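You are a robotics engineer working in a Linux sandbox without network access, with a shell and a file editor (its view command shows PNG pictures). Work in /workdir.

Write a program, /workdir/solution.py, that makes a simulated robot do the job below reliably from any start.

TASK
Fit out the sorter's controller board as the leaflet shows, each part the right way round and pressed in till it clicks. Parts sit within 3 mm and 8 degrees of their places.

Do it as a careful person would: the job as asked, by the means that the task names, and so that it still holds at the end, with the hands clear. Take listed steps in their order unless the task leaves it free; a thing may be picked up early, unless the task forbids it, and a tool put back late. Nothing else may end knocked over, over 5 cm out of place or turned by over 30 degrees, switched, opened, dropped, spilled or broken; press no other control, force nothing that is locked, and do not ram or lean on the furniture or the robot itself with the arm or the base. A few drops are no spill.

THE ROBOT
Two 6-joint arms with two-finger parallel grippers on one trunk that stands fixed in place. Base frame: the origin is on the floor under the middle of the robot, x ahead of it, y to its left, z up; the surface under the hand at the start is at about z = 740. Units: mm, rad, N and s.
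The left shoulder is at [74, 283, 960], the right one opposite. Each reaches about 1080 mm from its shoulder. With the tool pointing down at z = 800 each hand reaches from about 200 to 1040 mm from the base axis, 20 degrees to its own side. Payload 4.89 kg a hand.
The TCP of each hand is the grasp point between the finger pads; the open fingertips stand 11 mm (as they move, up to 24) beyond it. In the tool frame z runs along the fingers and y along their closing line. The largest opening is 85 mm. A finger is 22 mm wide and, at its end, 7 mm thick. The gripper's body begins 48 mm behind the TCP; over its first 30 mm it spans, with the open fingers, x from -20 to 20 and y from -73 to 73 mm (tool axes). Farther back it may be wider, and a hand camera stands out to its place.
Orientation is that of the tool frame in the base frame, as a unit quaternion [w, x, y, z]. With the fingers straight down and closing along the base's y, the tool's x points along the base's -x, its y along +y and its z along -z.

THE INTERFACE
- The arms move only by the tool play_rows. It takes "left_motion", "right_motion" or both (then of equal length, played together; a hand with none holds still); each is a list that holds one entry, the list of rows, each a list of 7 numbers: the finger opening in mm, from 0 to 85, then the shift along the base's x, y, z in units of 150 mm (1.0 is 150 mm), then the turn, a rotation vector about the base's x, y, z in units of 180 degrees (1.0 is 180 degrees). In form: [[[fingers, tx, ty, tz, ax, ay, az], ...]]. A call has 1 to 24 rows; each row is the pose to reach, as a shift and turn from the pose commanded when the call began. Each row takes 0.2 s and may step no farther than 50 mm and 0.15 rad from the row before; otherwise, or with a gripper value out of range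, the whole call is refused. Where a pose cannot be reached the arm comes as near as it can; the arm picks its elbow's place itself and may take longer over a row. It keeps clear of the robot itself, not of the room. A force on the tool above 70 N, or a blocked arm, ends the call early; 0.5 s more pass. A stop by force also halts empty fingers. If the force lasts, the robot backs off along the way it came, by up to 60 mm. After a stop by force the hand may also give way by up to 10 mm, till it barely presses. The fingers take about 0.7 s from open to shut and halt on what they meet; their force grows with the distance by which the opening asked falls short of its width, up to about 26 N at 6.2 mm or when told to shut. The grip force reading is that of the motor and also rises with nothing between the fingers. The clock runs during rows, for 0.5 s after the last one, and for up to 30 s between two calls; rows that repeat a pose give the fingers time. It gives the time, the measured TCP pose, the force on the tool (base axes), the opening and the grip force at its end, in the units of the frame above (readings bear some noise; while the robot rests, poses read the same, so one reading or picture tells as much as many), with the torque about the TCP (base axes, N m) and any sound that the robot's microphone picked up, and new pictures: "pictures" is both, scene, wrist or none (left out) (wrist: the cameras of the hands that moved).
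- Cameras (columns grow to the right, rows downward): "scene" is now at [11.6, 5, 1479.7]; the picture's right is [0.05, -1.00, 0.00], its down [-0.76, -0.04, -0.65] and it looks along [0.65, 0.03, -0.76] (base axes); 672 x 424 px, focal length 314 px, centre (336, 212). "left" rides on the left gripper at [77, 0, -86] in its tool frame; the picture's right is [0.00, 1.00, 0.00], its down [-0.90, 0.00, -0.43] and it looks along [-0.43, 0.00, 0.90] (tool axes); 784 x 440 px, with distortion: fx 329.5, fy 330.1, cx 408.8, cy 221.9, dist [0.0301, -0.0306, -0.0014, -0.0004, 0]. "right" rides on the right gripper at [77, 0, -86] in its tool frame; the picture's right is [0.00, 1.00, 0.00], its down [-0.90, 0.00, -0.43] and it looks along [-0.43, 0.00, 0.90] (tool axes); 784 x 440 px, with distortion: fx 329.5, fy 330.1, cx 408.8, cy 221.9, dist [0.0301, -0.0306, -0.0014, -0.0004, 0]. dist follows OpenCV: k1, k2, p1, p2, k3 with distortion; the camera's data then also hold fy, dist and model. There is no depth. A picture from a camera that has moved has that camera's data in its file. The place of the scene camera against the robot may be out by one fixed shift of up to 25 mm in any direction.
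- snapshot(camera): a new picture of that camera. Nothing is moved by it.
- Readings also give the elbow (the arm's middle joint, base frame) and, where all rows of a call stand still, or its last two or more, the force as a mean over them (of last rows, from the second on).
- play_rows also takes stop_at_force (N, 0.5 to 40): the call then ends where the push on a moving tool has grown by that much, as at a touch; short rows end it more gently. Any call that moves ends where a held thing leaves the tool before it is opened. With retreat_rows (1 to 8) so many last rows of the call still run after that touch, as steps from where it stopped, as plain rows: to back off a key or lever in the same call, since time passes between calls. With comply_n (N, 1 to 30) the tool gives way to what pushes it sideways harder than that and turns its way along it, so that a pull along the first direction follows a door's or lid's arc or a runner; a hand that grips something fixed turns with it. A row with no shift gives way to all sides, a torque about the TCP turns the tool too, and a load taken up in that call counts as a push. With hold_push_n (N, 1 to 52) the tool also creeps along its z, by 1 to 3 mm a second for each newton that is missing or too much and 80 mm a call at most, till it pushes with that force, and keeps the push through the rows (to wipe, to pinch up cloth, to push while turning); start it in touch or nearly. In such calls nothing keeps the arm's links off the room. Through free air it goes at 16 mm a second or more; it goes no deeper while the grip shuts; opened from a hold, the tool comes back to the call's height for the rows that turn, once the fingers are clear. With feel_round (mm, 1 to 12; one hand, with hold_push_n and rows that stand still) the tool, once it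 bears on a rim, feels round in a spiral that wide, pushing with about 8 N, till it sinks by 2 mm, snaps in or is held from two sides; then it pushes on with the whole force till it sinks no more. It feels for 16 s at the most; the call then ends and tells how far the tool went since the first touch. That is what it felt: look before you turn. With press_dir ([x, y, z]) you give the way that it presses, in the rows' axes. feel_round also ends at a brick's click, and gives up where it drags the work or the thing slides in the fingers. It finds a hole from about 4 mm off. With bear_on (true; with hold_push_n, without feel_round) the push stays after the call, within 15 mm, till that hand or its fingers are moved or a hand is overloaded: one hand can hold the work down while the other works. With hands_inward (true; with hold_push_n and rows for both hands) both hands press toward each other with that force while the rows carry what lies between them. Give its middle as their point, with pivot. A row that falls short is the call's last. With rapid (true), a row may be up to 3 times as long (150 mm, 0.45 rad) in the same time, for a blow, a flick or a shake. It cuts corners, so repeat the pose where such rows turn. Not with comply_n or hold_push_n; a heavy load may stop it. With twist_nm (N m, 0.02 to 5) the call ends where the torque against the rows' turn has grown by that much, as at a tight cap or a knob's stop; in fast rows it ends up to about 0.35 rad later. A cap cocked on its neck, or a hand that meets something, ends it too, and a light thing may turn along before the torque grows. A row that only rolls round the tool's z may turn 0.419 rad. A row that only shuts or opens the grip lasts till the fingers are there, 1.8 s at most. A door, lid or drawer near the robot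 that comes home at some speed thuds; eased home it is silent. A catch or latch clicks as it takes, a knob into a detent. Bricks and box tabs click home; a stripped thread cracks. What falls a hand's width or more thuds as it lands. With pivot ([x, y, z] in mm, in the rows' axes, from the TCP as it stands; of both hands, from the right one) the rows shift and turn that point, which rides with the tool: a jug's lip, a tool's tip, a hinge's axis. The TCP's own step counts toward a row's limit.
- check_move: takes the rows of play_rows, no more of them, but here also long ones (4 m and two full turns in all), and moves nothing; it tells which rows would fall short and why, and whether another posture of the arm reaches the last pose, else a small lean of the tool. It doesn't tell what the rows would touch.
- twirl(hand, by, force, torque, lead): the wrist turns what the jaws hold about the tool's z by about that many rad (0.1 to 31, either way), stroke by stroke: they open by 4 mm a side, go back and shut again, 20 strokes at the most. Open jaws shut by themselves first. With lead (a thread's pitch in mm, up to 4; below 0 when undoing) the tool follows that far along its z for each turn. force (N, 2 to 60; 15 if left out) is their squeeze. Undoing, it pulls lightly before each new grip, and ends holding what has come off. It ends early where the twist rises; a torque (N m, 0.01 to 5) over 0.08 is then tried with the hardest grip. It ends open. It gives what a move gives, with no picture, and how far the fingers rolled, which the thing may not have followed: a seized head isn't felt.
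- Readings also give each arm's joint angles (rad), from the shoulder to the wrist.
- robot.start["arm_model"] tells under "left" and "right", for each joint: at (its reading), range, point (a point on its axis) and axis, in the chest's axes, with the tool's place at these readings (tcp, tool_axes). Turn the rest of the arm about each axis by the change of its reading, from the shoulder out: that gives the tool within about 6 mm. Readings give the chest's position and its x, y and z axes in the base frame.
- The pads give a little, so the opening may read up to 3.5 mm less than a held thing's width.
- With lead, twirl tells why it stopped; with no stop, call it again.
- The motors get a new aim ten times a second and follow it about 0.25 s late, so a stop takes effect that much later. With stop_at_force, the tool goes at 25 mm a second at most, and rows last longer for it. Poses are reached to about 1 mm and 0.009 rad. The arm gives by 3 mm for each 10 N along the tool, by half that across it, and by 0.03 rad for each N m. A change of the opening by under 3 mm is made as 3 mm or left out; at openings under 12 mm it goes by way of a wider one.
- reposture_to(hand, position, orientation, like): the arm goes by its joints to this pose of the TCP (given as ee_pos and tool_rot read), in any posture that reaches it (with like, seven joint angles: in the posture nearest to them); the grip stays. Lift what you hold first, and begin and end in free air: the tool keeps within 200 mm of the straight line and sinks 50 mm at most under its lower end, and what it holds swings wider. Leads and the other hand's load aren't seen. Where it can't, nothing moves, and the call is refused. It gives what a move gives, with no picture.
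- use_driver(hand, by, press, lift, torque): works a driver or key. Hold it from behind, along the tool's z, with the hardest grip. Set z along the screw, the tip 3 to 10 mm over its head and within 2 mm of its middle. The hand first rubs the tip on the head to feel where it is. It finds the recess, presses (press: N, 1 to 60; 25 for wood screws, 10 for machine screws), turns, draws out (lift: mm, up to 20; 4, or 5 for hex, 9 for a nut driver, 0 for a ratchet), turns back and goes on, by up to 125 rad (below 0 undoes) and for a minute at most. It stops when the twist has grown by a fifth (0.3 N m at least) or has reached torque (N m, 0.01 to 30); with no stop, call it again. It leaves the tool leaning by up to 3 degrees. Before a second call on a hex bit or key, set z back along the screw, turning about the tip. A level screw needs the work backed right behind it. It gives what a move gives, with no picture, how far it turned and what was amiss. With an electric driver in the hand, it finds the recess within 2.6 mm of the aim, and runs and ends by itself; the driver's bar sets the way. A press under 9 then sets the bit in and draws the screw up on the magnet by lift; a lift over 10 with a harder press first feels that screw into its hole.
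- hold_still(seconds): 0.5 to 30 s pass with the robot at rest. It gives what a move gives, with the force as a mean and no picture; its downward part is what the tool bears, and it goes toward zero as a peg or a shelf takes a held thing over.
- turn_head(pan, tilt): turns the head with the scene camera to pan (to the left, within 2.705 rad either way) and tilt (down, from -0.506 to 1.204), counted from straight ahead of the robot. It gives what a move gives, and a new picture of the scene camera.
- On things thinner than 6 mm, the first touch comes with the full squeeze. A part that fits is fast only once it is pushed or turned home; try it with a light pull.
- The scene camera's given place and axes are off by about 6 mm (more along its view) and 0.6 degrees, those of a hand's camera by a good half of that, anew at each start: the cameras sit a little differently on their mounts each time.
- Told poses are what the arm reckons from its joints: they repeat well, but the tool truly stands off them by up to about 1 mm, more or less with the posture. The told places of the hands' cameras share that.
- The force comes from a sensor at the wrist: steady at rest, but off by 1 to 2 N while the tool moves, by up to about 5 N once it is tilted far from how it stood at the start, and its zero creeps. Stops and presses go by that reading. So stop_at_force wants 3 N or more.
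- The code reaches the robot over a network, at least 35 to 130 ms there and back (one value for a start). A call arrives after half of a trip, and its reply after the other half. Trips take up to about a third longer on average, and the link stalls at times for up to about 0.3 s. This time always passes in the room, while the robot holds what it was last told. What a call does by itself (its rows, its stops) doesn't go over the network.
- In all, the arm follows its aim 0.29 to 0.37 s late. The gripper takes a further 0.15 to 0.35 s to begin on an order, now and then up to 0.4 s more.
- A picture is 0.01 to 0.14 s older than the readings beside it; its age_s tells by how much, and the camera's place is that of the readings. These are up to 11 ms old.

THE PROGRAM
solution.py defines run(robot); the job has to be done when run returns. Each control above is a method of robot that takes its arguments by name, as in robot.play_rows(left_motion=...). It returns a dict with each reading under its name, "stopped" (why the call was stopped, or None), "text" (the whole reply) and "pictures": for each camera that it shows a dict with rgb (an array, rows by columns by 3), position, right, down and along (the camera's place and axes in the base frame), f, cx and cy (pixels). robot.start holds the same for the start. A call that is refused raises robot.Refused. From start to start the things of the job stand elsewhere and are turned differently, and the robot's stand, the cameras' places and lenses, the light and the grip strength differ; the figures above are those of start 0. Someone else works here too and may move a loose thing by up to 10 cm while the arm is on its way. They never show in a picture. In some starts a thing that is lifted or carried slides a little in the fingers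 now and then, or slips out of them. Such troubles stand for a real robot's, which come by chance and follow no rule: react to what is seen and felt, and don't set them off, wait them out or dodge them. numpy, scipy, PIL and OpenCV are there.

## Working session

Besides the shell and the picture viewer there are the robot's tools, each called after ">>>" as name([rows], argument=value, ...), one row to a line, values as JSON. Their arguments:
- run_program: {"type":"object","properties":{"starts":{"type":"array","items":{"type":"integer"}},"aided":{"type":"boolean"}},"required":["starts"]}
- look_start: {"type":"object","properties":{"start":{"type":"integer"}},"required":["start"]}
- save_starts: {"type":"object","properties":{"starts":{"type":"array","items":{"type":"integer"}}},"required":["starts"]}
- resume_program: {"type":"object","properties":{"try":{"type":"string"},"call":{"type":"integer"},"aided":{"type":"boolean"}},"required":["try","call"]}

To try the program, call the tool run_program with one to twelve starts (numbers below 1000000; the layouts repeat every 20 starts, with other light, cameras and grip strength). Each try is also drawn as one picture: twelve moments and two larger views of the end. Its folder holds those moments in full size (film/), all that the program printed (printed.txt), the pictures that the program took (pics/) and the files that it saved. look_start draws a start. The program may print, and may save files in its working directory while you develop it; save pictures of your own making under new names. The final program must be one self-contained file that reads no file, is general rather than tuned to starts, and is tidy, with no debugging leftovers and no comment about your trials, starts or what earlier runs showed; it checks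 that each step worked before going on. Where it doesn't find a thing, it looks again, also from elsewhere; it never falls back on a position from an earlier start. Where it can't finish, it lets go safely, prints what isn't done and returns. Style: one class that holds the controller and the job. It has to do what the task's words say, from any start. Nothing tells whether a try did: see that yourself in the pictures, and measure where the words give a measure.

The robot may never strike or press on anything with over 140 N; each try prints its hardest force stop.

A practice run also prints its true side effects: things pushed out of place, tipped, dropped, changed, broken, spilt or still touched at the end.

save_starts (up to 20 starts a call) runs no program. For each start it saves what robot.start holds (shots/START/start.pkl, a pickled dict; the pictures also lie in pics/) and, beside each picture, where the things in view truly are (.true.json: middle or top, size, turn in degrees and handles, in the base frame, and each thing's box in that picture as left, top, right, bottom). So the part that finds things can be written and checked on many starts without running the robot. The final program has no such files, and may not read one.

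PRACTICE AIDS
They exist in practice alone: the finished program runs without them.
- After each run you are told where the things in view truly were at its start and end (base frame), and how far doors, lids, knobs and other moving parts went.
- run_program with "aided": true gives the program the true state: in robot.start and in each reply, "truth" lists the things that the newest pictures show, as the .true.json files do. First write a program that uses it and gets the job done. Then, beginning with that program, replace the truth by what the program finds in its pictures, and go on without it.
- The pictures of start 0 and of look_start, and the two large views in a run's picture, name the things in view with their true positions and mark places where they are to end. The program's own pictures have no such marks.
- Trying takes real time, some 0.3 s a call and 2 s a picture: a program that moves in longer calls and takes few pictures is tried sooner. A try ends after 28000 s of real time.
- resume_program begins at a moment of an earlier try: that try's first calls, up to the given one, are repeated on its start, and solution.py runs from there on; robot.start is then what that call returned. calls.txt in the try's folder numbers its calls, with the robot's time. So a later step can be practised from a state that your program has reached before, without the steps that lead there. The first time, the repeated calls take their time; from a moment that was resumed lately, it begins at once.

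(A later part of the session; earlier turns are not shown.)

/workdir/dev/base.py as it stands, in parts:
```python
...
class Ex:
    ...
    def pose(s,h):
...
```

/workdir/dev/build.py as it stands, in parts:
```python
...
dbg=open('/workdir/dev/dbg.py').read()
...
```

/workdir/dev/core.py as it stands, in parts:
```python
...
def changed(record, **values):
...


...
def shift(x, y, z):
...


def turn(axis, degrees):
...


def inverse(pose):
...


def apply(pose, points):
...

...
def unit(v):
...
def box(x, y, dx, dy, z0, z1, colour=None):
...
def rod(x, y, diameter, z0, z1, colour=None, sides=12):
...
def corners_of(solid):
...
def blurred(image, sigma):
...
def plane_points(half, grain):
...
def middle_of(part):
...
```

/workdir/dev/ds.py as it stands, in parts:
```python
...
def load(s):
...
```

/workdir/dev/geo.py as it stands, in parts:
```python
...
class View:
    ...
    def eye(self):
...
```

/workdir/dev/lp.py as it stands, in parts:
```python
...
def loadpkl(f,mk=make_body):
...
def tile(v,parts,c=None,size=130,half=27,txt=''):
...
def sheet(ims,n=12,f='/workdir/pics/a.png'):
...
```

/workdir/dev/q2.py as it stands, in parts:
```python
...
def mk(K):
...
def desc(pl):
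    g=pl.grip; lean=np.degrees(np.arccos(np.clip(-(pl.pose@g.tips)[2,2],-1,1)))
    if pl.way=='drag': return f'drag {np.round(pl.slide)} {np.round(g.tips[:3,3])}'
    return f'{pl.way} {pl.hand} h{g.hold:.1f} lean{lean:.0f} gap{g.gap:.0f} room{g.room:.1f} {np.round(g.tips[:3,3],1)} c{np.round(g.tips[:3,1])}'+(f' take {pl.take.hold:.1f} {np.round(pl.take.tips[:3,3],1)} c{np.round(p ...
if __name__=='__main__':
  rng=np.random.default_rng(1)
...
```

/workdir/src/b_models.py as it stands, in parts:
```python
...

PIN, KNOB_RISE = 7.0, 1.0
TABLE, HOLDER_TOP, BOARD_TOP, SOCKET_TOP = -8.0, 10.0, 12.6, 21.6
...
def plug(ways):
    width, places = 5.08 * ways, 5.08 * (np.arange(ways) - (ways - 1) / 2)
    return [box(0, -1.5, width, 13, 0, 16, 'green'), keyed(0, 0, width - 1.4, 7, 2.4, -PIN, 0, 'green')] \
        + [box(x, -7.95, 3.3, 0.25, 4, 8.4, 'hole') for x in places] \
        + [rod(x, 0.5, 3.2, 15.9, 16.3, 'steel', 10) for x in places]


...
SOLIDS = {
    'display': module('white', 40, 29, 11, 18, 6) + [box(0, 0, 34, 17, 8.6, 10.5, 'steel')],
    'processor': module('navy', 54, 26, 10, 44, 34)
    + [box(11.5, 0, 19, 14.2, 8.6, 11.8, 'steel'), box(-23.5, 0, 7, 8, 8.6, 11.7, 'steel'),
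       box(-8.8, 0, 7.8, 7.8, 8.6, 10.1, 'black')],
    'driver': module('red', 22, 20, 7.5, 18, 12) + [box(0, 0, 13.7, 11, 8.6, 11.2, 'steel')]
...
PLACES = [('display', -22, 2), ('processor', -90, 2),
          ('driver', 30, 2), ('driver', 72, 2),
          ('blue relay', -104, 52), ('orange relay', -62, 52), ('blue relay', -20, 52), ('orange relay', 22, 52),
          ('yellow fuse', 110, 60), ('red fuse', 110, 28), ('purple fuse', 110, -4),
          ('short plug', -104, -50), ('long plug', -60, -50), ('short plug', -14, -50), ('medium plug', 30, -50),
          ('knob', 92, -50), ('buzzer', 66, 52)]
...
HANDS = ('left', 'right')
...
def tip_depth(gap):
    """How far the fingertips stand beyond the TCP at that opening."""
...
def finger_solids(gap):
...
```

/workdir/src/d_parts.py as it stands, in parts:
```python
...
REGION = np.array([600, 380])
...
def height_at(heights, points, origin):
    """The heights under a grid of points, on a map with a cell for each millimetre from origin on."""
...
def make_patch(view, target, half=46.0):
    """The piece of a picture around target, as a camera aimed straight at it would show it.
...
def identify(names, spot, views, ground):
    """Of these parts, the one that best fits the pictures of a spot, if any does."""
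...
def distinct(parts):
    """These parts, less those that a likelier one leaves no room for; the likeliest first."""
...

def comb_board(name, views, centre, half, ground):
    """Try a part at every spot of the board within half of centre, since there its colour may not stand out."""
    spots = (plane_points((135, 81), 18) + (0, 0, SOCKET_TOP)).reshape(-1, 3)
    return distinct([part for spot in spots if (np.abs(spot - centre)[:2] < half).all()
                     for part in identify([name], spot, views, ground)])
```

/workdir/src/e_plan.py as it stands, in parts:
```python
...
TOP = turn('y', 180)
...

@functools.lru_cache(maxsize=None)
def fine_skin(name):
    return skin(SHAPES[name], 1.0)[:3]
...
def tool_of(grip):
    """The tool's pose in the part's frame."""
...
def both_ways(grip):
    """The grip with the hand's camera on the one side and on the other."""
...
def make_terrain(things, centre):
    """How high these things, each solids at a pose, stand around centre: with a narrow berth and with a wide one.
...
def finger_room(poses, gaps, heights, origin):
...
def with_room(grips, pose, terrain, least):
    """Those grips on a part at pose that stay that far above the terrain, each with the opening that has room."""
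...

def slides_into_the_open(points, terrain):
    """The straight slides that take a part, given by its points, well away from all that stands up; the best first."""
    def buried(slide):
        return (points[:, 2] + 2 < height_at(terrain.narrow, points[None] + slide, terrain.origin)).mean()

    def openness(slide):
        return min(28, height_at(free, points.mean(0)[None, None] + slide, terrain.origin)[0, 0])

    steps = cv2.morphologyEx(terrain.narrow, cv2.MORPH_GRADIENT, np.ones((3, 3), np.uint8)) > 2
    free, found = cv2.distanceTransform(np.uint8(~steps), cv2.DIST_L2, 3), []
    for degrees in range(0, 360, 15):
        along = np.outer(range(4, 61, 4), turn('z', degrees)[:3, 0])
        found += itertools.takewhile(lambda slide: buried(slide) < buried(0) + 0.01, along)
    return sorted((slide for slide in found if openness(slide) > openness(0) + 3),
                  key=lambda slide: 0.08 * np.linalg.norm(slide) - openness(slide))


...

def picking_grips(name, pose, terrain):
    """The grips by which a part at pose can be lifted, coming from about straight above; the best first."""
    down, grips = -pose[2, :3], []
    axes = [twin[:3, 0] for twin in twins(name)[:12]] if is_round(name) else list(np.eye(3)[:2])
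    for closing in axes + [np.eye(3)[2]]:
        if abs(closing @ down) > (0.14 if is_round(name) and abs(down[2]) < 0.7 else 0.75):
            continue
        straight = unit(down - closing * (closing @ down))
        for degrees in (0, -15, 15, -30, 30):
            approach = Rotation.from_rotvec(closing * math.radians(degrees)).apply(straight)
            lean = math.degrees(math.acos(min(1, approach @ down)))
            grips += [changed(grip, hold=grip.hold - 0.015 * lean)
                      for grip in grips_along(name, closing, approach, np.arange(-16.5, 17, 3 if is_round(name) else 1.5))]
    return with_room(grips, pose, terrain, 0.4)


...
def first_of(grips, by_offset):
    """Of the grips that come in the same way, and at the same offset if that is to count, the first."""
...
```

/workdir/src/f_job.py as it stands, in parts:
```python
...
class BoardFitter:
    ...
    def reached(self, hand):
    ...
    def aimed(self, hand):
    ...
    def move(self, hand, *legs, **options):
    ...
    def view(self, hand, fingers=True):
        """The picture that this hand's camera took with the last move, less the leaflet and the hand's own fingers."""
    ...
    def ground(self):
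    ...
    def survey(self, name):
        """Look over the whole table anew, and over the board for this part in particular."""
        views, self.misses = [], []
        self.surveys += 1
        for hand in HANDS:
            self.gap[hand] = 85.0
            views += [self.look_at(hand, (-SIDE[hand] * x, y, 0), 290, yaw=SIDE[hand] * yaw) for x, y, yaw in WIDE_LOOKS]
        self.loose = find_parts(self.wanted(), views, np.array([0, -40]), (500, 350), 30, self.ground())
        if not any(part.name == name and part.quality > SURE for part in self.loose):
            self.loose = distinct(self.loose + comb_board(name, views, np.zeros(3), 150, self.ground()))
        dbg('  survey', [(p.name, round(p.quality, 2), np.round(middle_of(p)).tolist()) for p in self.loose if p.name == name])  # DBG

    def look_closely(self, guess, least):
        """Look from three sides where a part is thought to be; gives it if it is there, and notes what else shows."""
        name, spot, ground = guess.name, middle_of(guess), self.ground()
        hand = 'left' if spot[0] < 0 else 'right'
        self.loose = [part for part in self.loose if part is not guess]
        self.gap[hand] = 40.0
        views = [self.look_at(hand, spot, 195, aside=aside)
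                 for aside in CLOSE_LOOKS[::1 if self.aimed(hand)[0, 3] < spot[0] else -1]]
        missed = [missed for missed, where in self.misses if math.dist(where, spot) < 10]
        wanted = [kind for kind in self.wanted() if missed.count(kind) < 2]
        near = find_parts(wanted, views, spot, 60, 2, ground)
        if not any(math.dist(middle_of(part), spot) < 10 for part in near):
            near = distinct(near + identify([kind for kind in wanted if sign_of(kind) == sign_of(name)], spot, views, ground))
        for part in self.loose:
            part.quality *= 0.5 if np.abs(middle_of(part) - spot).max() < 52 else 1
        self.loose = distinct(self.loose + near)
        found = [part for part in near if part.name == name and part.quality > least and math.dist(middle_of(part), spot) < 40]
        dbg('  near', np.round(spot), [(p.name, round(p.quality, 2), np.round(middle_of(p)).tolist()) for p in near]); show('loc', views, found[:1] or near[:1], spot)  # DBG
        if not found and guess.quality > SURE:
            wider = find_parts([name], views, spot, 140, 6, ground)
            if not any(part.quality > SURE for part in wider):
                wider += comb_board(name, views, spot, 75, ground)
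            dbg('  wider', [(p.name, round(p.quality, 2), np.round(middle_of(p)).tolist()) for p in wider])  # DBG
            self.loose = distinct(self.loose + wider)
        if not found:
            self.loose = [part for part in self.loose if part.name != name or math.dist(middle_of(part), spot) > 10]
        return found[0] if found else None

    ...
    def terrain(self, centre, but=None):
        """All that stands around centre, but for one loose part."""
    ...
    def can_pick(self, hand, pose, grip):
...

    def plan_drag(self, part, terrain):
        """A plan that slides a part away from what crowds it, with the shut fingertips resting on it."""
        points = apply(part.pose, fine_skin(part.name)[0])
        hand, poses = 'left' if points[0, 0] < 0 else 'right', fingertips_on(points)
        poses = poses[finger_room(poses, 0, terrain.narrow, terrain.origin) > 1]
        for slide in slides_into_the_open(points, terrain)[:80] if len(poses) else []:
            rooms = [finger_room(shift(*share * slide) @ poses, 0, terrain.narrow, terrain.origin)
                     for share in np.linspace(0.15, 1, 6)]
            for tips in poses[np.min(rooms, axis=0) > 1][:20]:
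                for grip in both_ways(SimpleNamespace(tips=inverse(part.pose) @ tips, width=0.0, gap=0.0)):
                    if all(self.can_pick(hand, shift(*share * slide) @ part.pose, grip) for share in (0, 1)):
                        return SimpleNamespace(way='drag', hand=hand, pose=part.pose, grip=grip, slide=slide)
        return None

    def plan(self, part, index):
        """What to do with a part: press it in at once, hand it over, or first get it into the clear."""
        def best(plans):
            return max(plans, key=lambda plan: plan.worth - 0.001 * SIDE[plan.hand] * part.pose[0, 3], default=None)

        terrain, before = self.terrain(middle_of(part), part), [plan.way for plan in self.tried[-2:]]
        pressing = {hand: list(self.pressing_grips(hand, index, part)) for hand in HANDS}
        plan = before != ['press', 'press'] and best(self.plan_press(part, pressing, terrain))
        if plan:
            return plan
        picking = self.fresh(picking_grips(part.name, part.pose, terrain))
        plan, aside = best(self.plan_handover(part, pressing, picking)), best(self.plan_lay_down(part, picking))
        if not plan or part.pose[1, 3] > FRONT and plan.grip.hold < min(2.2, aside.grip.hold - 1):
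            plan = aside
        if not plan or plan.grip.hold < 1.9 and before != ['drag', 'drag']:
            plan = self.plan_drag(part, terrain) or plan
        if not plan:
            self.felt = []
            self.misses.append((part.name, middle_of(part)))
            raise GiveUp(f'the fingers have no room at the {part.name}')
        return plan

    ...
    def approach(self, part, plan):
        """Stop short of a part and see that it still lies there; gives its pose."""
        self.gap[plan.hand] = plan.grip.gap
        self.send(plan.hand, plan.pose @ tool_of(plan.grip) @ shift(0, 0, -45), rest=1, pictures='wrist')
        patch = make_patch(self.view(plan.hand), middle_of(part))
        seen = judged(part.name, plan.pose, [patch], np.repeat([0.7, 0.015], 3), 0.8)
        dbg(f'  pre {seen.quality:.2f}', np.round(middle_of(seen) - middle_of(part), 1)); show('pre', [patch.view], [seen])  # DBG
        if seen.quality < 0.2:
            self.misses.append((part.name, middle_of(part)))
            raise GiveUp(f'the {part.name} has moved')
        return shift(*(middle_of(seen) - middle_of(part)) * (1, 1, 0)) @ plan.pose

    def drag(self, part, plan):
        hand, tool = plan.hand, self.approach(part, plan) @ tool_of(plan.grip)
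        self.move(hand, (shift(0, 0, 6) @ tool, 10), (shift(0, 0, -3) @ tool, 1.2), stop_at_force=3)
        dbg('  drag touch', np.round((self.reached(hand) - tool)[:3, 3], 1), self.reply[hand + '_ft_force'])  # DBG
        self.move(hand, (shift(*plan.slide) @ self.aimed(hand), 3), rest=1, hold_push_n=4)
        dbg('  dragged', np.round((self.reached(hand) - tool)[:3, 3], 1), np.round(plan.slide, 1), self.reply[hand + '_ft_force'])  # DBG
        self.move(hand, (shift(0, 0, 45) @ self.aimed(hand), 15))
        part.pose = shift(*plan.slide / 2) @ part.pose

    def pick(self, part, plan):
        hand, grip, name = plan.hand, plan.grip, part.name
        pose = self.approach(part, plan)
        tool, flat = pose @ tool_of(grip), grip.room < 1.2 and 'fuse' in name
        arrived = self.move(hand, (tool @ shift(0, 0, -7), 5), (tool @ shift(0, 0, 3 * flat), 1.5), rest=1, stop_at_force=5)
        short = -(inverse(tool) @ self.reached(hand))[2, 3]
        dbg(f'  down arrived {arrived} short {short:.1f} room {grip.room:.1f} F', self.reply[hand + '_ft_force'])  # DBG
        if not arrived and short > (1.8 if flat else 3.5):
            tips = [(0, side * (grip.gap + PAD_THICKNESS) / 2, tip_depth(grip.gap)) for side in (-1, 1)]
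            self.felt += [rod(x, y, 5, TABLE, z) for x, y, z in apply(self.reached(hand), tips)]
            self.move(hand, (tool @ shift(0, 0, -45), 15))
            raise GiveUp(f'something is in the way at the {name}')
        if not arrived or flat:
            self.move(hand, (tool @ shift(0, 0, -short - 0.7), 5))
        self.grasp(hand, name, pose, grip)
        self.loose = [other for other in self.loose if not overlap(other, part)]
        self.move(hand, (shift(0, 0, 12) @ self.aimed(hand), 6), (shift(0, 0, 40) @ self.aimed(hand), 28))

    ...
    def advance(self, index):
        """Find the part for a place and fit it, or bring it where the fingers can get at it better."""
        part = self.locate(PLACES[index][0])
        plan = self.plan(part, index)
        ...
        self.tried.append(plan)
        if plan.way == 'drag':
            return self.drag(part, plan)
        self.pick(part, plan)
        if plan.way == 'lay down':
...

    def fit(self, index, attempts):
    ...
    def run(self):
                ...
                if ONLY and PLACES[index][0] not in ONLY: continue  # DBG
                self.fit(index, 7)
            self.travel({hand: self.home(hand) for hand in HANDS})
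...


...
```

```bash
cd /workdir; python dev/lg.py runs/012_start35 runs/012_start27
```

```text
##### runs/012_start35
== 10 purple fuse t=38
 near [195. -43. 2.] [('processor', 0.78, [200, 10, 12]), ('buzzer', 0.77, [164, -40, 9]), ('purple fuse', 0.73, [194, -43, 2])]
[1]  plan drag right hold 0.0 gap 0 tips [0. 3.7 6.9] [-0. -1. -0.09] False
 pre 0.60 [0. -0. -0.]
[2]  touch None
 drag touch [0. -0.1 -0.8] [0.3, 0.2, 0.7]
 dragged [13.8 8.2 -0.9] [13.9 8. 0. ] [-1.1, 0.6, 2.8]
== 10 purple fuse t=88
 near [201. -39. 2.] [('processor', 0.81, [200, 10, 12]), ('buzzer', 0.8, [164, -40, 9]), ('purple fuse', 0.78, [194, -42, 2])]
[3]  plan drag right hold 0.0 gap 0 tips [-0. 3.7 6.9] [0.01 -1. -0.09] False
 pre 0.55 [0.1 -0. 0. ]
[4]  touch None
 drag touch [0.1 0.2 -0.3] [0.2, 0.2, 0.5]
 dragged [14. 7.8 -0. ] [13.9 8. 0. ] [-1.1, 1.8, 3.3]
== 10 purple fuse t=110
 near [201. -38. 2.] [('processor', 0.8, [200, 10, 12]), ('buzzer', 0.8, [164, -40, 9]), ('purple fuse', 0.76, [194, -41, 2])]
[5]  plan drag right hold 0.0 gap 0 tips [-0. 3.7 6.9] [0. -1. -0.09] False
 pre 0.61 [0.1 -0.1 0. ]
[6]  touch None
 drag touch [0. -0.2 -0.6] [0.2, 0.1, 0.2]
 dragged [13.4 8.3 -0.3] [13.9 8. 0. ] [-1.4, 1.7, 3.2]
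== 10 purple fuse t=131
 near [201. -37. 2.] [('processor', 0.79, [200, 10, 12]), ('buzzer', 0.79, [164, -40, 10]), ('purple fuse', 0.75, [194, -41, 2])]
[7]  plan drag right hold 0.0 gap 0 tips [-0. 3.7 6.9] [0. -1. -0.09] False
 pre 0.55 [-0. -0. -0.]
[8]  touch None
 drag touch [0.5 0.6 -1. ] [0.5, 0.1, 0.9]
 dragged [13.4 7.7 -1.1] [13.9 8. 0. ] [-1, 1.9, 3.7]
== 10 purple fuse t=153
 near [201. -37. 2.] [('processor', 0.8, [200, 10, 12]), ('buzzer', 0.8, [164, -40, 9]), ('purple fuse', 0.75, [194, -40, 2])]
[9]  plan drag right hold 0.0 gap 0 tips [-0.1 3.7 6.8] [0.02 -1. -0.07] False
 pre 0.59 [0.1 0.1 0. ]
[10]  touch None
 drag touch [0.4 0.5 -0.6] [0.2, -0.2, 0.4]
 dragged [20.1 5.4 -0.9] [19.3 5.2 0. ] [-1.3, -0.5, 3.7]
== 10 purple fuse t=174
 near [204. -38. 2.] [('processor', 0.8, [200, 10, 11]), ('buzzer', 0.8, [164, -40, 9]), ('purple fuse', 0.77, [194, -40, 2])]
[11]  plan drag right hold 0.0 gap 0 tips [-0. 3.7 6.9] [0. -1. -0.08] False
 pre 0.55 [0.3 -0.1 0.1]
[12]  touch None
 drag touch [-0.1 -0.1 0.1] [0.4, -0.5, 0.2]
 dragged [19.9 4.9 -0.2] [19.3 5.2 0. ] [-0.3, -0.6, 2.9]
== 10 purple fuse t=197
 near [203. -37. 2.] [('processor', 0.79, [200, 10, 12]), ('buzzer', 0.78, [164, -40, 9]), ('purple fuse', 0.76, [193, -39, 2])]
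[13]  plan drag right hold 0.0 gap 0 tips [-0. 3.7 6.9] [0.01 -1. -0.08] False
 pre 0.61 [0.1 -0.1 0. ]
[14]  touch None
 drag touch [0.2 -0.1 -0.8] [0.7, -0.8, 0.4]
 dragged [19.9 4.9 -0.5] [19.3 5.2 0. ] [-3, -1.6, 4.4]
== 12 long plug t=218
 near [328. 174. 4.] [('long plug', 0.58, [328, 175, 4])]
[15]  plan lay down right hold 4.6 gap 33 tips [-1.4 -4.5 4.6] [0.05 -1. 0. ] False
 pre 0.80 [0.2 -0.1 -0.1]
[16]  down arrived True short 0.0 room 1.8 F [0.2, -1.4, 0.9]
 grasp right width 23.0 / 23.3 F [-0.2, -1.3, 0.8]
 touch None
== 12 long plug t=246
 near [70. -214. -2.] [('long plug', 0.73, [70, -214, -2])]
[17]  plan hand over right hold 4.0 gap 35 tips [0. -4.7 -5.9] [0. -1. -0.01] ((5.1), ([-0. , -1.5, 8.3]))
 pre 0.78 [-0.2 -0.1 -0.1]
[18]  down arrived True short -0.3 room 1.6 F [0.2, -0.7, -0.1]
 grasp right width 25.7 / 25.4 F [0.3, -0.6, -0.4]
 held right long plug q 0.44 moved [-0. -0.1 0. -0.9 -0. 0. ]
[19]  take [-0. -1.5 7.3] [-0. -0.2 -0.2]
 grasp left width 13.3 / 13.1 F [-1.2, 0.8, 2.4]
 held left long plug q 0.39 moved [0.2 0. 0.2 -0. 0.1 0. ]
[20]  aim board 0.83 [-0.18 -0.08 0.04 -0.04]
[21]  first [0.4 1.5 4.1] F [1.3, 2.5, 12.2] False
 stop None heard snap
 push [0.1 1.4 0.5] F [0.1, 2.2, 18.2] True
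== 15 knob t=300
 near [251. 41. 8.] [('processor', 0.75, [200, 10, 12]), ('knob', 0.63, [251, 41, 7])]
[22]  plan press right hold 3.6 gap 30 tips [-0. 0. 10.] [0. 0. -1.] False
 pre 0.00 [-0.1 -0. 0. ]
[23]  !! the knob has moved
== 15 knob t=313
 near [251. 41. 7.] [('knob', 0.65, [251, 41, 7]), ('blue relay', 0.35, [211, 9, 17])]
[24]  plan press right hold 3.2 gap 30 tips [-0. 0. 10.] [0. 0. -1.] False
 pre 0.00 [-0. 0.1 0.1]
[25]  !! the knob has moved
== 15 knob t=322
 near [251. 41. 7.] [('blue relay', 0.37, [212, 11, 17])]
[26]  wider [('knob', 0.64, [251, 41, 7])]
 survey [('knob', 0.85, [251, 41, 7])]
 near [251. 41. 7.] [('processor', 0.76, [200, 10, 12]), ('knob', 0.69, [251, 41, 7])]
[27]  plan lay down right hold 4.5 gap 30 tips [0. 1.5 3. ] [0. 0. -1.] False
 pre 0.00 [-0.1 0. 0.1]
[28]  !! the knob has moved
== 15 knob t=404
 near [251. 41. 7.] [('knob', 0.67, [251, 41, 7]), ('blue relay', 0.35, [211, 9, 17])]
[29]  plan press right hold 3.0 gap 30 tips [0.8 0. 11.1] [-0.26 0. -0.97] False
 pre 0.78 [-0.3 -0.2 -0. ]
[30]  down arrived True short 0.6 room 7.2 F [0.4, -0.7, 0.4]
 grasp right width 19.5 / 19.9 F [0.2, -0.7, 0.4]
 held right knob q 0.62 moved [0. 0. 0.9 0. -1.5 0. ]
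[31]  aim board 0.83 [0.38 -0.13 -0.11 0.07]
[32]  first [-0.3 0.2 0.6] F [-0.6, -0.8, 4.1] False
 touch snap
 push [-0.5 0.3 -0.5] F [0.3, -0.4, 0.6] True
##### runs/012_start27
== 10 purple fuse t=38
 near [164. -49. 2.] [('processor', 0.79, [200, 10, 12]), ('purple fuse', 0.72, [164, -49, 2])]
[1]  plan lay down right hold 2.8 gap 30 tips [0. -1.9 15.9] [0. -1. -0.08] False
 pre 0.75 [-0.2 -0.1 0.1]
[2]  down arrived True short -1.5 room 0.5 F [-0.5, -0.4, 5]
 grasp right width 20.0 / 20.0 F [0.4, -0.1, 1]
 touch None
== 10 purple fuse t=99
 near [70. -226. -6.] [('purple fuse', 0.81, [70, -227, -6])]
[3]  plan hand over right hold 2.3 gap 29 tips [0. -1.1 -6.5] [0. -1. -0.04] ((4.6), ([-0., 0., 8.]))
 pre 0.84 [0. -0. -0.1]
[4]  touch None
 down arrived False short -1.8 room 0.6 F [0.3, -0.1, 2]
 grasp right width 19.2 / 19.0 F [0.3, 0.2, 1.6]
 held right purple fuse q 0.76 moved [-0. 0.4 -0.4 -0. -0. 0. ]
[5]  take [-0. 0. 8.] [0.1 -0. -0.7]
 grasp left width 6.0 / 6.0 F [-0.6, 0.4, 0.1]
 held left purple fuse q 0.61 moved [-0.2 -0. 0.3 0. -0.1 0. ]
[6]  stop stopped in row 14 (left hand): the held thing left the tool heard None
 !! the purple fuse slipped out of the fingers
== 10 purple fuse t=140
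 near [110. -5. 4.] [('purple fuse', 0.69, [89, -13, 21])]
[7]  plan drag right hold 0.0 gap 0 tips [-4.4 6.4 6.4] [0.57 -0.82 0.02] False
 pre 0.55 [-0. 0.1 -0.1]
[8]  touch None
 drag touch [-0.1 0.2 -0.2] [0.4, 0, 2.3]
 dragged [3.2 -11.2 -4.6] [3.1 -11.6 0. ] [0.6, -0.1, 1]
== 10 purple fuse t=166
 near [90. -19. 21.] [('purple fuse', 0.68, [90, -16, 21])]
[9]  plan drag right hold 0.0 gap 0 tips [-3.9 6.5 6.7] [0.51 -0.86 -0.02] False
 pre 0.61 [-0. -0. -0.1]
[10]  touch None
 drag touch [-0.5 0.2 -1. ] [-0.2, 0.8, 1.8]
 dragged [-11.4 -11.3 -7.4] [-11.3 -11.3 0. ] [0.4, 0.7, 2]
== 10 purple fuse t=186
 near [84. -21. 21.] [('purple fuse', 0.7, [89, -17, 20]), ('knob', 0.26, [95, -51, 22])]
[11]  plan drag right hold 0.0 gap 0 tips [-3.3 6.6 7. ] [0.44 -0.89 -0.06] False
 pre 0.65 [-0.2 0.1 -0.2]
[12]  drag touch [-0.2 0.2 -1.4] [0, 0.9, 3.5]
 dragged [4.1 -7. -3.3] [4. -6.9 0. ] [0.6, -0.5, 0.1]
== 10 purple fuse t=206
 near [91. -21. 20.] [('purple fuse', 0.69, [89, -18, 19])]
[13]  plan drag right hold 0.0 gap 0 tips [-2.3 6.1 6.9] [0.36 -0.93 -0.05] False
 pre 0.58 [0. 0.1 -0. ]
[14]  touch None
 drag touch [-0.5 0.4 -0.5] [-0.5, 0.3, 2]
 dragged [-8.6 -8.2 -5.6] [-8.5 -8.5 0. ] [0.7, -0.4, 0.6]
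== 10 purple fuse t=226
 near [85. -22. 19.] [('purple fuse', 0.77, [90, -20, 15])]
[15]  plan drag right hold 0.0 gap 0 tips [-0. 3.6 6.8] [0.01 -1. -0.07] False
 pre 0.74 [0. -0. 0.]
[16]  touch None
 drag touch [-0.2 -0.4 -0.2] [-0.1, 0.5, 0.8]
 dragged [-14.1 -8.2 -0.2] [-13.9 -8. 0. ] [0.4, -1.4, 3.3]
== 12 long plug t=246
 near [52. 124. 6.] [('short plug', 0.67, [104, 153, 6]), ('long plug', 0.61, [52, 124, 6])]
[17]  plan hand over right hold 4.0 gap 35 tips [0. -4.6 -5.9] [0. -1. -0.02] ((5.1), ([-0. , -1.5, 8.3]))
 pre 0.66 [-0.3 0.2 0. ]
[18]  down arrived True short 0.1 room 2.5 F [0, 0.2, 0.7]
 grasp right width 25.2 / 25.4 F [0.1, 0.6, 0.8]
 held right long plug q 0.72 moved [0. -0.4 0.1 -1.4 0. -0. ]
[19]  take [-0. -1.5 8.3] [0.1 0.2 -0.3]
 grasp left width 13.3 / 13.0 F [0.3, -0.2, -0.3]
 held left long plug q 0.58 moved [-0.6 0. 0.5 -0. 0.3 -0. ]
[20]  aim board 0.85 [-0.02 0.03 -0.08 0. ]
[21]  touch None
 push [0.2 0.9 6.8] F [0.6, -0.2, 1.2] False
 stop stopped in row 4 (left hand): it sank and bears again, or is held from two sides heard snap
 felt [-0.4 1.5 -0.8] F [-0.3, -0.4, 2.6] True
== 15 knob t=306
 near [195. -98. 8.] [('knob', 0.71, [195, -98, 8])]
[22]  plan press right hold 3.6 gap 30 tips [-0. 0. 10.] [0. 0. -1.] False
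 pre 0.00 [-0.1 0.1 0. ]
[23]  !! the knob has moved
== 15 knob t=317
 near [195. -98. 8.] [('knob', 0.74, [195, -98, 7])]
[24]  plan press right hold 3.2 gap 30 tips [-0. 0. 10.] [0. 0. -1.] False
 pre 0.00 [-0.1 0.2 0.1]
[25]  !! the knob has moved
== 15 knob t=326
 near [195. -98. 7.] []
[26]  wider [('knob', 0.74, [195, -98, 7])]
 survey [('knob', 0.88, [195, -98, 8])]
 near [195. -98. 8.] [('knob', 0.75, [195, -98, 7])]
[27]  plan lay down right hold 4.6 gap 30 tips [-1.4 -0.4 2. ] [0. 0. -1.] False
 pre 0.59 [0.1 -0.1 0. ]
[28]  down arrived True short -0.1 room 1.5 F [0.1, 0.2, 0.5]
 grasp right width 20.4 / 19.9 F [-0.1, 0, 0.5]
 touch None
== 15 knob t=416
 near [70. -214. -1.] [('knob', 0.76, [70, -213, -0])]
[29]  plan press right hold 3.0 gap 30 tips [0.8 0. 11.1] [-0.26 0. -0.97] False
 pre 0.75 [-0.2 -0. 0. ]
[30]  down arrived True short 0.2 room 7.8 F [0.5, -0.4, 1]
 grasp right width 19.6 / 19.9 F [0.5, -0.5, 1.1]
 held right knob q 0.56 moved [0.1 0. -0. 0. 0.3 -0. ]
[31]  aim board 0.84 [0.1 -0.16 -0.09 0.05]
[32]  first [-0.3 0.1 0.2] F [-0.3, -0.1, 4] False
 touch snap
 push [0. -0. -1.] F [1.1, 0, -1] True
```

```bash
cd /workdir; cat dev/sheet.py; cd dev; cat > v1.py <<'E'
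from lp import *
ims=[]
for f in sys.argv[2:]:
    vs,parts,spot=loadpkl(f)
    for v in vs:
        ims.append(tile(v,parts,None if parts else spot,int(sys.argv[1]),txt=f.split('start')[1][:8])); ims.append(tile(v,[],middle_of(parts[0]) if parts else spot,int(sys.argv[1])))
sheet(ims,1400//int(sys.argv[1])//2*2)
E
R=../runs/012_start; python v1.py 230 ${R}35/d023_pre.pkl ${R}27/d023_pre.pkl ${R}20/d021_pre.pkl ${R}27/d019_held.pkl ${R}27/d020_held.pkl ${R}27/d021_aim.pkl ${R}27/d007_loc.pkl
```

```text
import sys,glob,cv2,numpy as np
fs=sys.argv[2:]; W=1560; rows=[];cur=[];w=0
for f in fs:
    im=cv2.imread(f); s=float(sys.argv[1])/im.shape[0]; im=cv2.resize(im,None,fx=s,fy=s,interpolation=cv2.INTER_AREA)[:,:W].copy()
    cv2.putText(im,f.split('/')[-1][:-4],(3,12),0,.42,(0,255,255))
    if w+im.shape[1]>W: rows.append(cur);cur=[];w=0
    cur.append(im);w+=im.shape[1]
rows.append(cur)
rows=[np.hstack(r) for r in rows]; cv2.imwrite('/workdir/pics/a.png',np.vstack([cv2.copyMakeBorder(r,0,0,0,W-r.shape[1],0) for r in rows]))
```

View /workdir/pics/a.png

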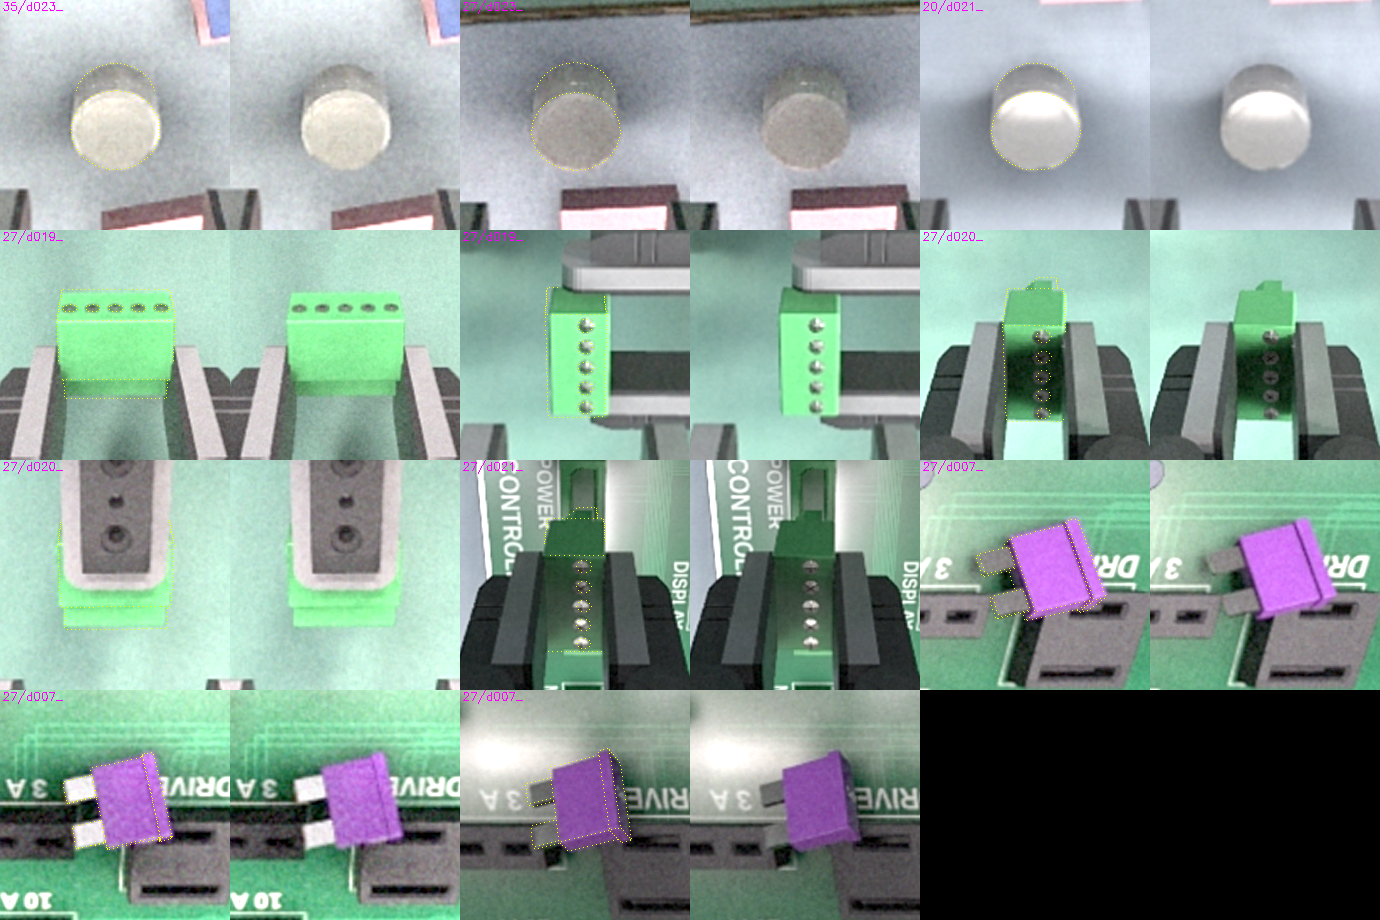

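```bash
cd /workdir/dev; cat > v2.py <<'E'
from lp import *
ims=[]
for f in sys.argv[1:]:
    vs,parts,spot=loadpkl(f)
    v=vs[0]; c=apply(parts[0].pose,(-12*np.sign((inverse(parts[0].pose)@v.pose)[0,3])*-1,0,0))
    ims.append(tile(v,parts,c,340,13,txt=f.split('start')[1][:8])); ims.append(tile(v,[],c,340,13))
sheet(ims,4)
E
R=../runs/012_start; python v2.py ${R}27/d020_held.pkl ${R}22/d011_held.pkl ${R}35/d020_held.pkl ${R}20/d018_held.pkl ${R}27/d021_aim.pkl ${R}22/d012_aim.pkl; grep -A12 -h "== 1[1-4]" ../runs/011_start*/log.txt | grep -E "==|push|felt|first" | head -30
```

```text
== 11 short plug t=994
== 11 short plug t=1023
== 11 short plug t=1068
== 11 short plug t=1096
== 12 long plug t=1155
== 12 long plug t=1239
== 12 long plug t=1283
== 12 long plug t=1323
== 13 short plug t=1362
== 13 short plug t=1392
== 14 medium plug t=1460
== 11 short plug t=956
== 11 short plug t=989
== 11 short plug t=1013
== 11 short plug t=1037
== 12 long plug t=1060
== 12 long plug t=1107
== 12 long plug t=1136
== 12 long plug t=1160
== 13 short plug t=1184
== 13 short plug t=1211
== 13 short plug t=1235
== 13 short plug t=1259
== 14 medium plug t=1283
== 14 medium plug t=1308
== 14 medium plug t=1332
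== 14 medium plug t=1356
== 15 knob t=1380
```

View /workdir/pics/a.png

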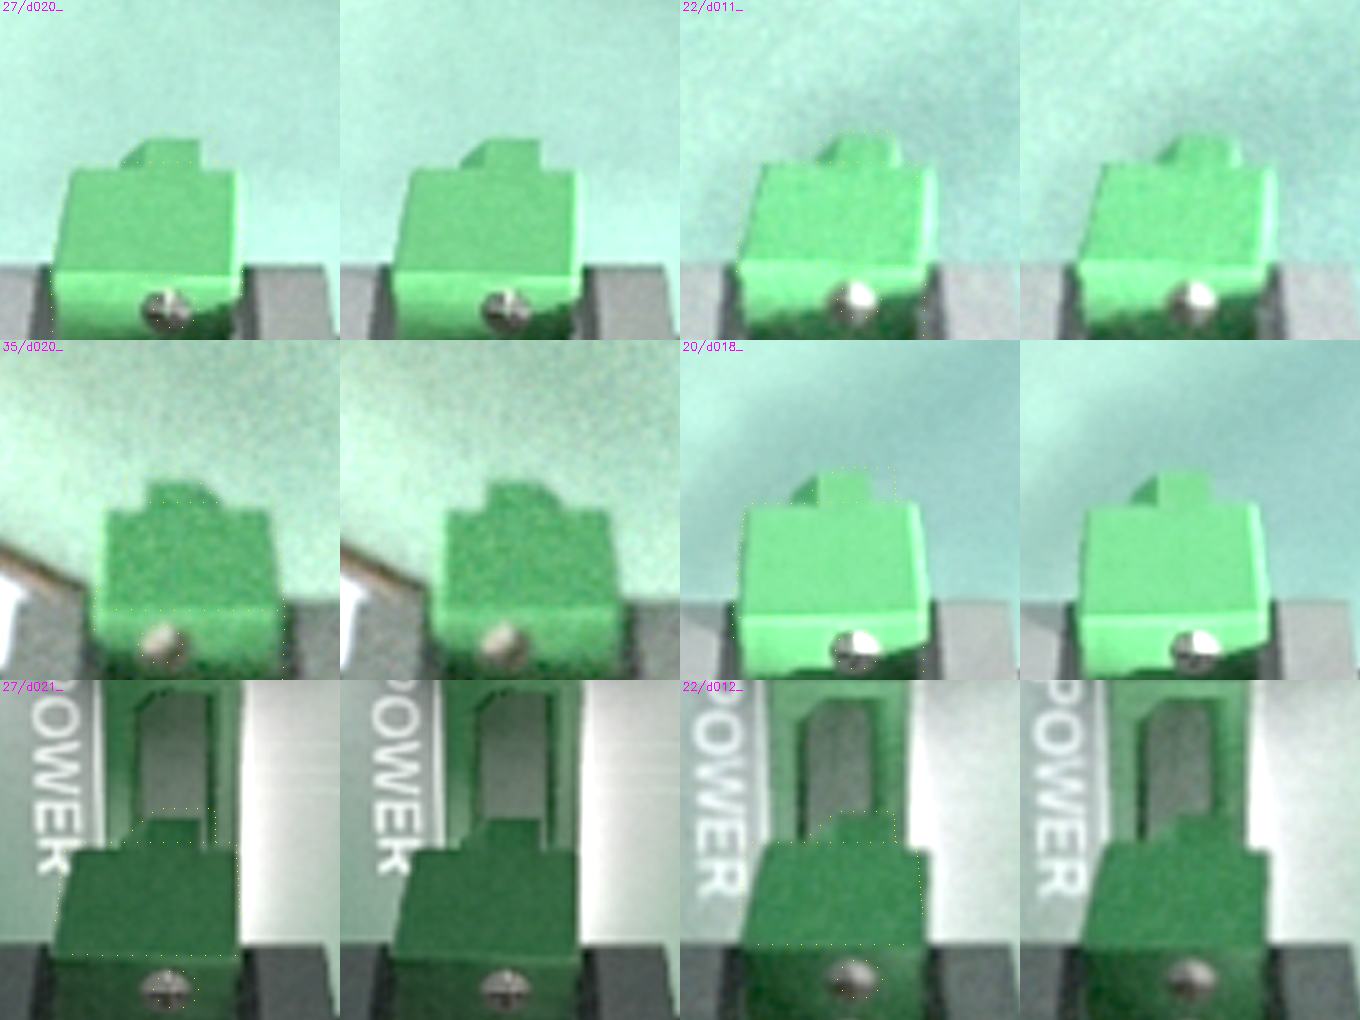

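```bash
cd /workdir; python - <<'E'
p='src/b_models.py'; s=open(p).read()
s=s.replace("box(0, -1.5, width, 13, 0, 16, 'green')","box(0, 0, width, 13, 0, 16, 'green')").replace("box(x, -7.95, 3.3","box(x, -6.45, 3.3").replace("rod(x, 0.5, 3.2","rod(x, 1.4, 3.2").replace("PIN, KNOB_RISE = 7.0, 1.0","PIN, KNOB_RISE = 7.0, 0.5")
open(p,'w').write(s)

p='src/e_plan.py'; s=open(p).read()
old=s[s.index('def slides_into_the_open('):s.index('def picking_grips(')]
s=s.replace(old,'')
new='''def ways_out(name, pose, terrain):
    """The straight slides that are open to a part: each one's heading, length and how well it then lies for a grip.

    A part that is pushed turns till one of its sides lies flat on the finger."""
    def buried(moved):
        there = apply(moved, points)
        return (there[:, 2] + 2 < height_at(terrain.narrow, there[None], terrain.origin)).mean()

    def under(heights, moved):
        return height_at(heights, apply(moved, [[centre]]), terrain.origin)[0, 0]

    points, side = apply(pose, fine_skin(name)[0]), pose[:3, np.abs(pose[2, :3]).argmin()]
    centre, level = points.mean(0), np.full_like(terrain.narrow, points[:, 2].min() + 0.6)
    grips = first_of(picking_grips(name, pose, changed(terrain, narrow=level, wide=level)), by_offset=False)[:8]
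    steps = cv2.morphologyEx(terrain.narrow, cv2.MORPH_GRADIENT, np.ones((3, 3), np.uint8)) > 2
    free = cv2.distanceTransform(np.uint8(~steps), cv2.DIST_L2, 3)
    for degrees in range(0, 360, 15):
        heading, twist = degrees + math.degrees(math.atan2(side[1], side[0])), (degrees + 45) % 90 - 45
        for length in range(10, 61, 5):
            moved = shift(*centre + length * turn('z', heading)[:3, 0]) @ turn('z', twist) @ shift(*-centre)
            if buried(moved) > buried(np.eye(4)) + 0.03:
                break
            hold = max((grip.hold for grip in with_room(grips, moved @ pose, terrain, 0.4)), default=0)
            falls = under(terrain.narrow, moved) < points[:, 2].min() - 3
            yield heading, length, (min(hold, 2.5) * (not falls) + 0.05 * min(under(free, moved), 28)
                                    - 0.012 * length - 0.006 * abs(twist))


def shoves(name, pose, terrain):
    """Pushes with the shut fingers that bring a part where there is more room to grip it."""
    points = apply(pose, fine_skin(name)[0])
    centre, low = points.mean(0), points[:, 2].min()
    own, places = make_terrain([(SOLIDS[name], pose)], centre), np.arange(-56, 60, 2)
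    for heading, slides in itertools.groupby(ways_out(name, pose, terrain), key=lambda slide: slide[0]):
        slides, way = list(slides), shift(*centre[:2], 0) @ turn('z', heading)
        for across, aside in [(90, aside) for aside in (0, -3, 3, -6, 6)] + [(0, aside) for aside in (0, -3, 3)]:
            track = np.array([way @ shift(x, aside, 0) @ turn('z', across) @ TOP for x in places])
            first = max(0, np.argmax(finger_room(track, 0, own.wide, own.origin) + max(low, TABLE) + 1.5 < 0) - 1)
            needs = 1.2 - finger_room(track[first:], 0, terrain.narrow, terrain.origin)
            for _, length, worth in slides:
                height = max(low + 1.2, needs[:length // 2 + 4].max())
                if height < centre[2] + 0.25 * (centre[2] - low):
                    grip = SimpleNamespace(tips=inverse(pose) @ shift(0, 0, height) @ track[first], width=0.0, gap=0.0)
                    yield SimpleNamespace(way='shove', pose=pose, grip=grip, slide=(length + 4) * way[:3, 0],
                                          worth=worth - 0.03 * abs(aside) - 0.15 * (not across))


@functools.lru_cache(maxsize=None)
def top_grips('''
s=s.replace('''@functools.lru_cache(maxsize=None)
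def top_grips(''',new)
open(p,'w').write(s)

p='src/f_job.py'; s=open(p).read()
old=s[s.index('    def plan_drag('):s.index('    def plan(self')]
new='''    def plan_shove(self, part, terrain):
        """A plan that pushes a part away from what crowds it, if possible in a way not tried yet."""
        def worth(plan):
            return plan.worth - sum(unit(old.slide) @ unit(plan.slide) > 0.95 for old in self.tried if old.way == 'shove')

        for plan in sorted(shoves(part.name, part.pose, terrain), key=worth, reverse=True)[:100]:
            for hand, grip in itertools.product(HANDS[::1 if part.pose[0, 3] < 0 else -1], both_ways(plan.grip)):
                if all(self.can_pick(hand, shift(*share * plan.slide) @ part.pose, grip) for share in (0, 1)):
                    return changed(plan, hand=hand, grip=grip)
        return None

'''
s=s.replace(old,new)
s=s.replace("before != ['drag', 'drag']","before != ['shove', 'shove']").replace("self.plan_drag(","self.plan_shove(")
s=s.replace("""        if plan.way == 'drag':
            return self.drag(part, plan)""","""        if plan.way == 'shove':
            return self.shove(part, plan)""")
old=s[s.index('    def drag('):s.index('    def pick(')]
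new='''    def shove(self, part, plan):
        """Feel for the ground beside a part with the shut fingers, and push the part along just above it."""
        hand, tool = plan.hand, self.approach(part, plan) @ tool_of(plan.grip)
        if not self.move(hand, (shift(0, 0, 6) @ tool, 5), (shift(0, 0, -2.5) @ tool, 1.2), rest=1, stop_at_force=3):
            tool[2, 3] = self.reached(hand)[2, 3] + 1.3
        dbg('  shove touch', np.round((self.reached(hand) - plan.pose @ tool_of(plan.grip))[:3, 3], 1), self.reply[hand + '_ft_force'])  # DBG
        self.move(hand, (tool, 5))
        self.move(hand, (shift(*plan.slide) @ tool, 4), rest=1, stop_at_force=8)
        slide = (self.reached(hand) - tool)[:3, 3]
        dbg('  shoved', np.round(slide, 1), np.round(plan.slide, 1), self.reply[hand + '_ft_force'])  # DBG
        back = shift(*-3 * unit(plan.slide)) @ self.aimed(hand)
        self.move(hand, (back, 5), (shift(0, 0, 45) @ back, 15))
        part.pose = shift(*slide - 4 * unit(plan.slide)) @ part.pose

'''
s=s.replace(old,new)
s=s.replace("patch = make_patch(self.view(plan.hand), middle_of(part))","patch = make_patch(changed(self.view(plan.hand), shaded=True), middle_of(part))")
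s=s.replace("""        if seen.quality < 0.2:
            self.misses""","""        if seen.quality < 0.3:
            self.misses""")
s=s.replace("comb_board(name, views, np.zeros(3), 150, self.ground())","comb(name, views, (0, 0), (135, 81), self.ground())").replace("comb_board(name, views, spot, 75, ground)","comb(name, views, spot, (72, 72), ground)")
s=s.replace("self.fit(index, 7)","self.fit(index, 12)")
open(p,'w').write(s)

p='src/d_parts.py'; s=open(p).read()
old=s[s.index('def comb_board('):]
new='''def comb(name, views, centre, half, ground):
    """Try a part at every spot within half of centre, for where its colour does not stand out."""
    spots = plane_points(half, 18) + (centre[0], centre[1], 0)
    spots[..., 2] = np.minimum(blurred(height_at(ground.bare, spots, -REGION), 0.5), BOARD_TOP) + 9
    return distinct([part for spot in spots.reshape(-1, 3) for part in identify([name], spot, views, ground)])
'''
s=s.replace(old,new); open(p,'w').write(s)
E
python dev/build.py; cd dev; sed -i "s/if pl.way=='drag': return f'drag {np.round(pl.slide)} {np.round(g.tips\[:3,3\])}'/if pl.way=='shove': return f'shove {np.round(pl.slide)} w{pl.worth:.1f} {np.round((pl.pose@g.tips)[:3,3],1)}'/" q2.py; sed -i "s/'drag'/'shove'/" q1.py
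cat > q3.py <<'E'
from q2 import *
def draw(f,p,pl,txt=''):
    c=middle_of(p); T=f.terrain(c,p); k=2
    im=cv2.resize(cv2.cvtColor(np.clip((T.narrow+8)*4+60,0,255).astype(np.uint8),cv2.COLOR_GRAY2RGB),None,fx=k,fy=k,interpolation=cv2.INTER_NEAREST)
    def poly(sol,P,col):
        for s in sol: cv2.polylines(im,[cv2.convexHull(np.round((apply(P,corners_of(s))[:,:2]-T.origin+.5)*k).astype(np.int32))],True,col)
    poly(SOLIDS[p.name],p.pose,(255,0,255))
    if pl:
        g=pl.grip; fs=finger_solids(g.gap); P=pl.pose@g.tips@shift(0,0,-tip_depth(g.gap)); poly(fs[::4],P,(255,255,0))
        if pl.way=='shove': poly(fs[::4],shift(*pl.slide)@P,(255,0,0))
    im=im[::-1][40:-42,40:-42].copy(); cv2.putText(im,txt+' '+(pl.way if pl else 'NONE'),(2,12),0,.45,(0,255,0)); return im
if __name__=='__main__':
  from lp import sheet
  ims=[]
  for s in map(int,sys.argv[1:]):
    A,_,P,K=pickle.load(open(f'oldA/A{s}.pkl','rb')); f=mk(K); f.loose=distinct(P)
    for i,(n,_,_) in enumerate(PLACES):
        c=[p for p in f.loose if p.name==n]
        if c:
            p=c[0]; t0=time.time()
            if 'fuse' in n:
                try: pl=f.plan(p,i)
                except GiveUp as e: pl=None
                if not pl or pl.way=='shove': print(s,n,pl and desc(pl),'%.1fs'%(time.time()-t0)); ims.append(draw(f,p,pl,str(s)))
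            f.loose=[q for q in f.loose if q is not p]
        f.done.add(i)
  sheet(ims,5)
E
export OMP_NUM_THREADS=1; python q3.py $(seq 0 19)
```

```text
0 purple fuse shove [64.  1.  0.] w2.8 [168.5  41.    1.2] 0.7s
2 purple fuse shove [-3. 24.  0.] w3.5 [211.1  79.4   1.5] 0.8s
5 yellow fuse shove [-14. -31.   0.] w3.2 [-232.2   37.     1.2] 0.8s
6 yellow fuse shove [33. -9.  0.] w3.2 [-322.4   55.8    1.6] 0.8s
7 yellow fuse shove [-15. -12.   0.] w2.4 [-300.   -22.2    1.2] 0.8s
7 red fuse shove [49. -3.  0.] w0.5 [ 297.8 -127.4   -6.8] 0.7s
12 yellow fuse shove [ -4. -14.   0.] w1.3 [-353.7   91.6   -6.8] 0.9s
15 purple fuse shove [-14.  -1.   0.] w0.5 [216.8 -41.5   1.4] 0.7s
16 yellow fuse shove [-28.   6.   0.] w3.3 [-166.9 -104.9    1.2] 0.8s
```

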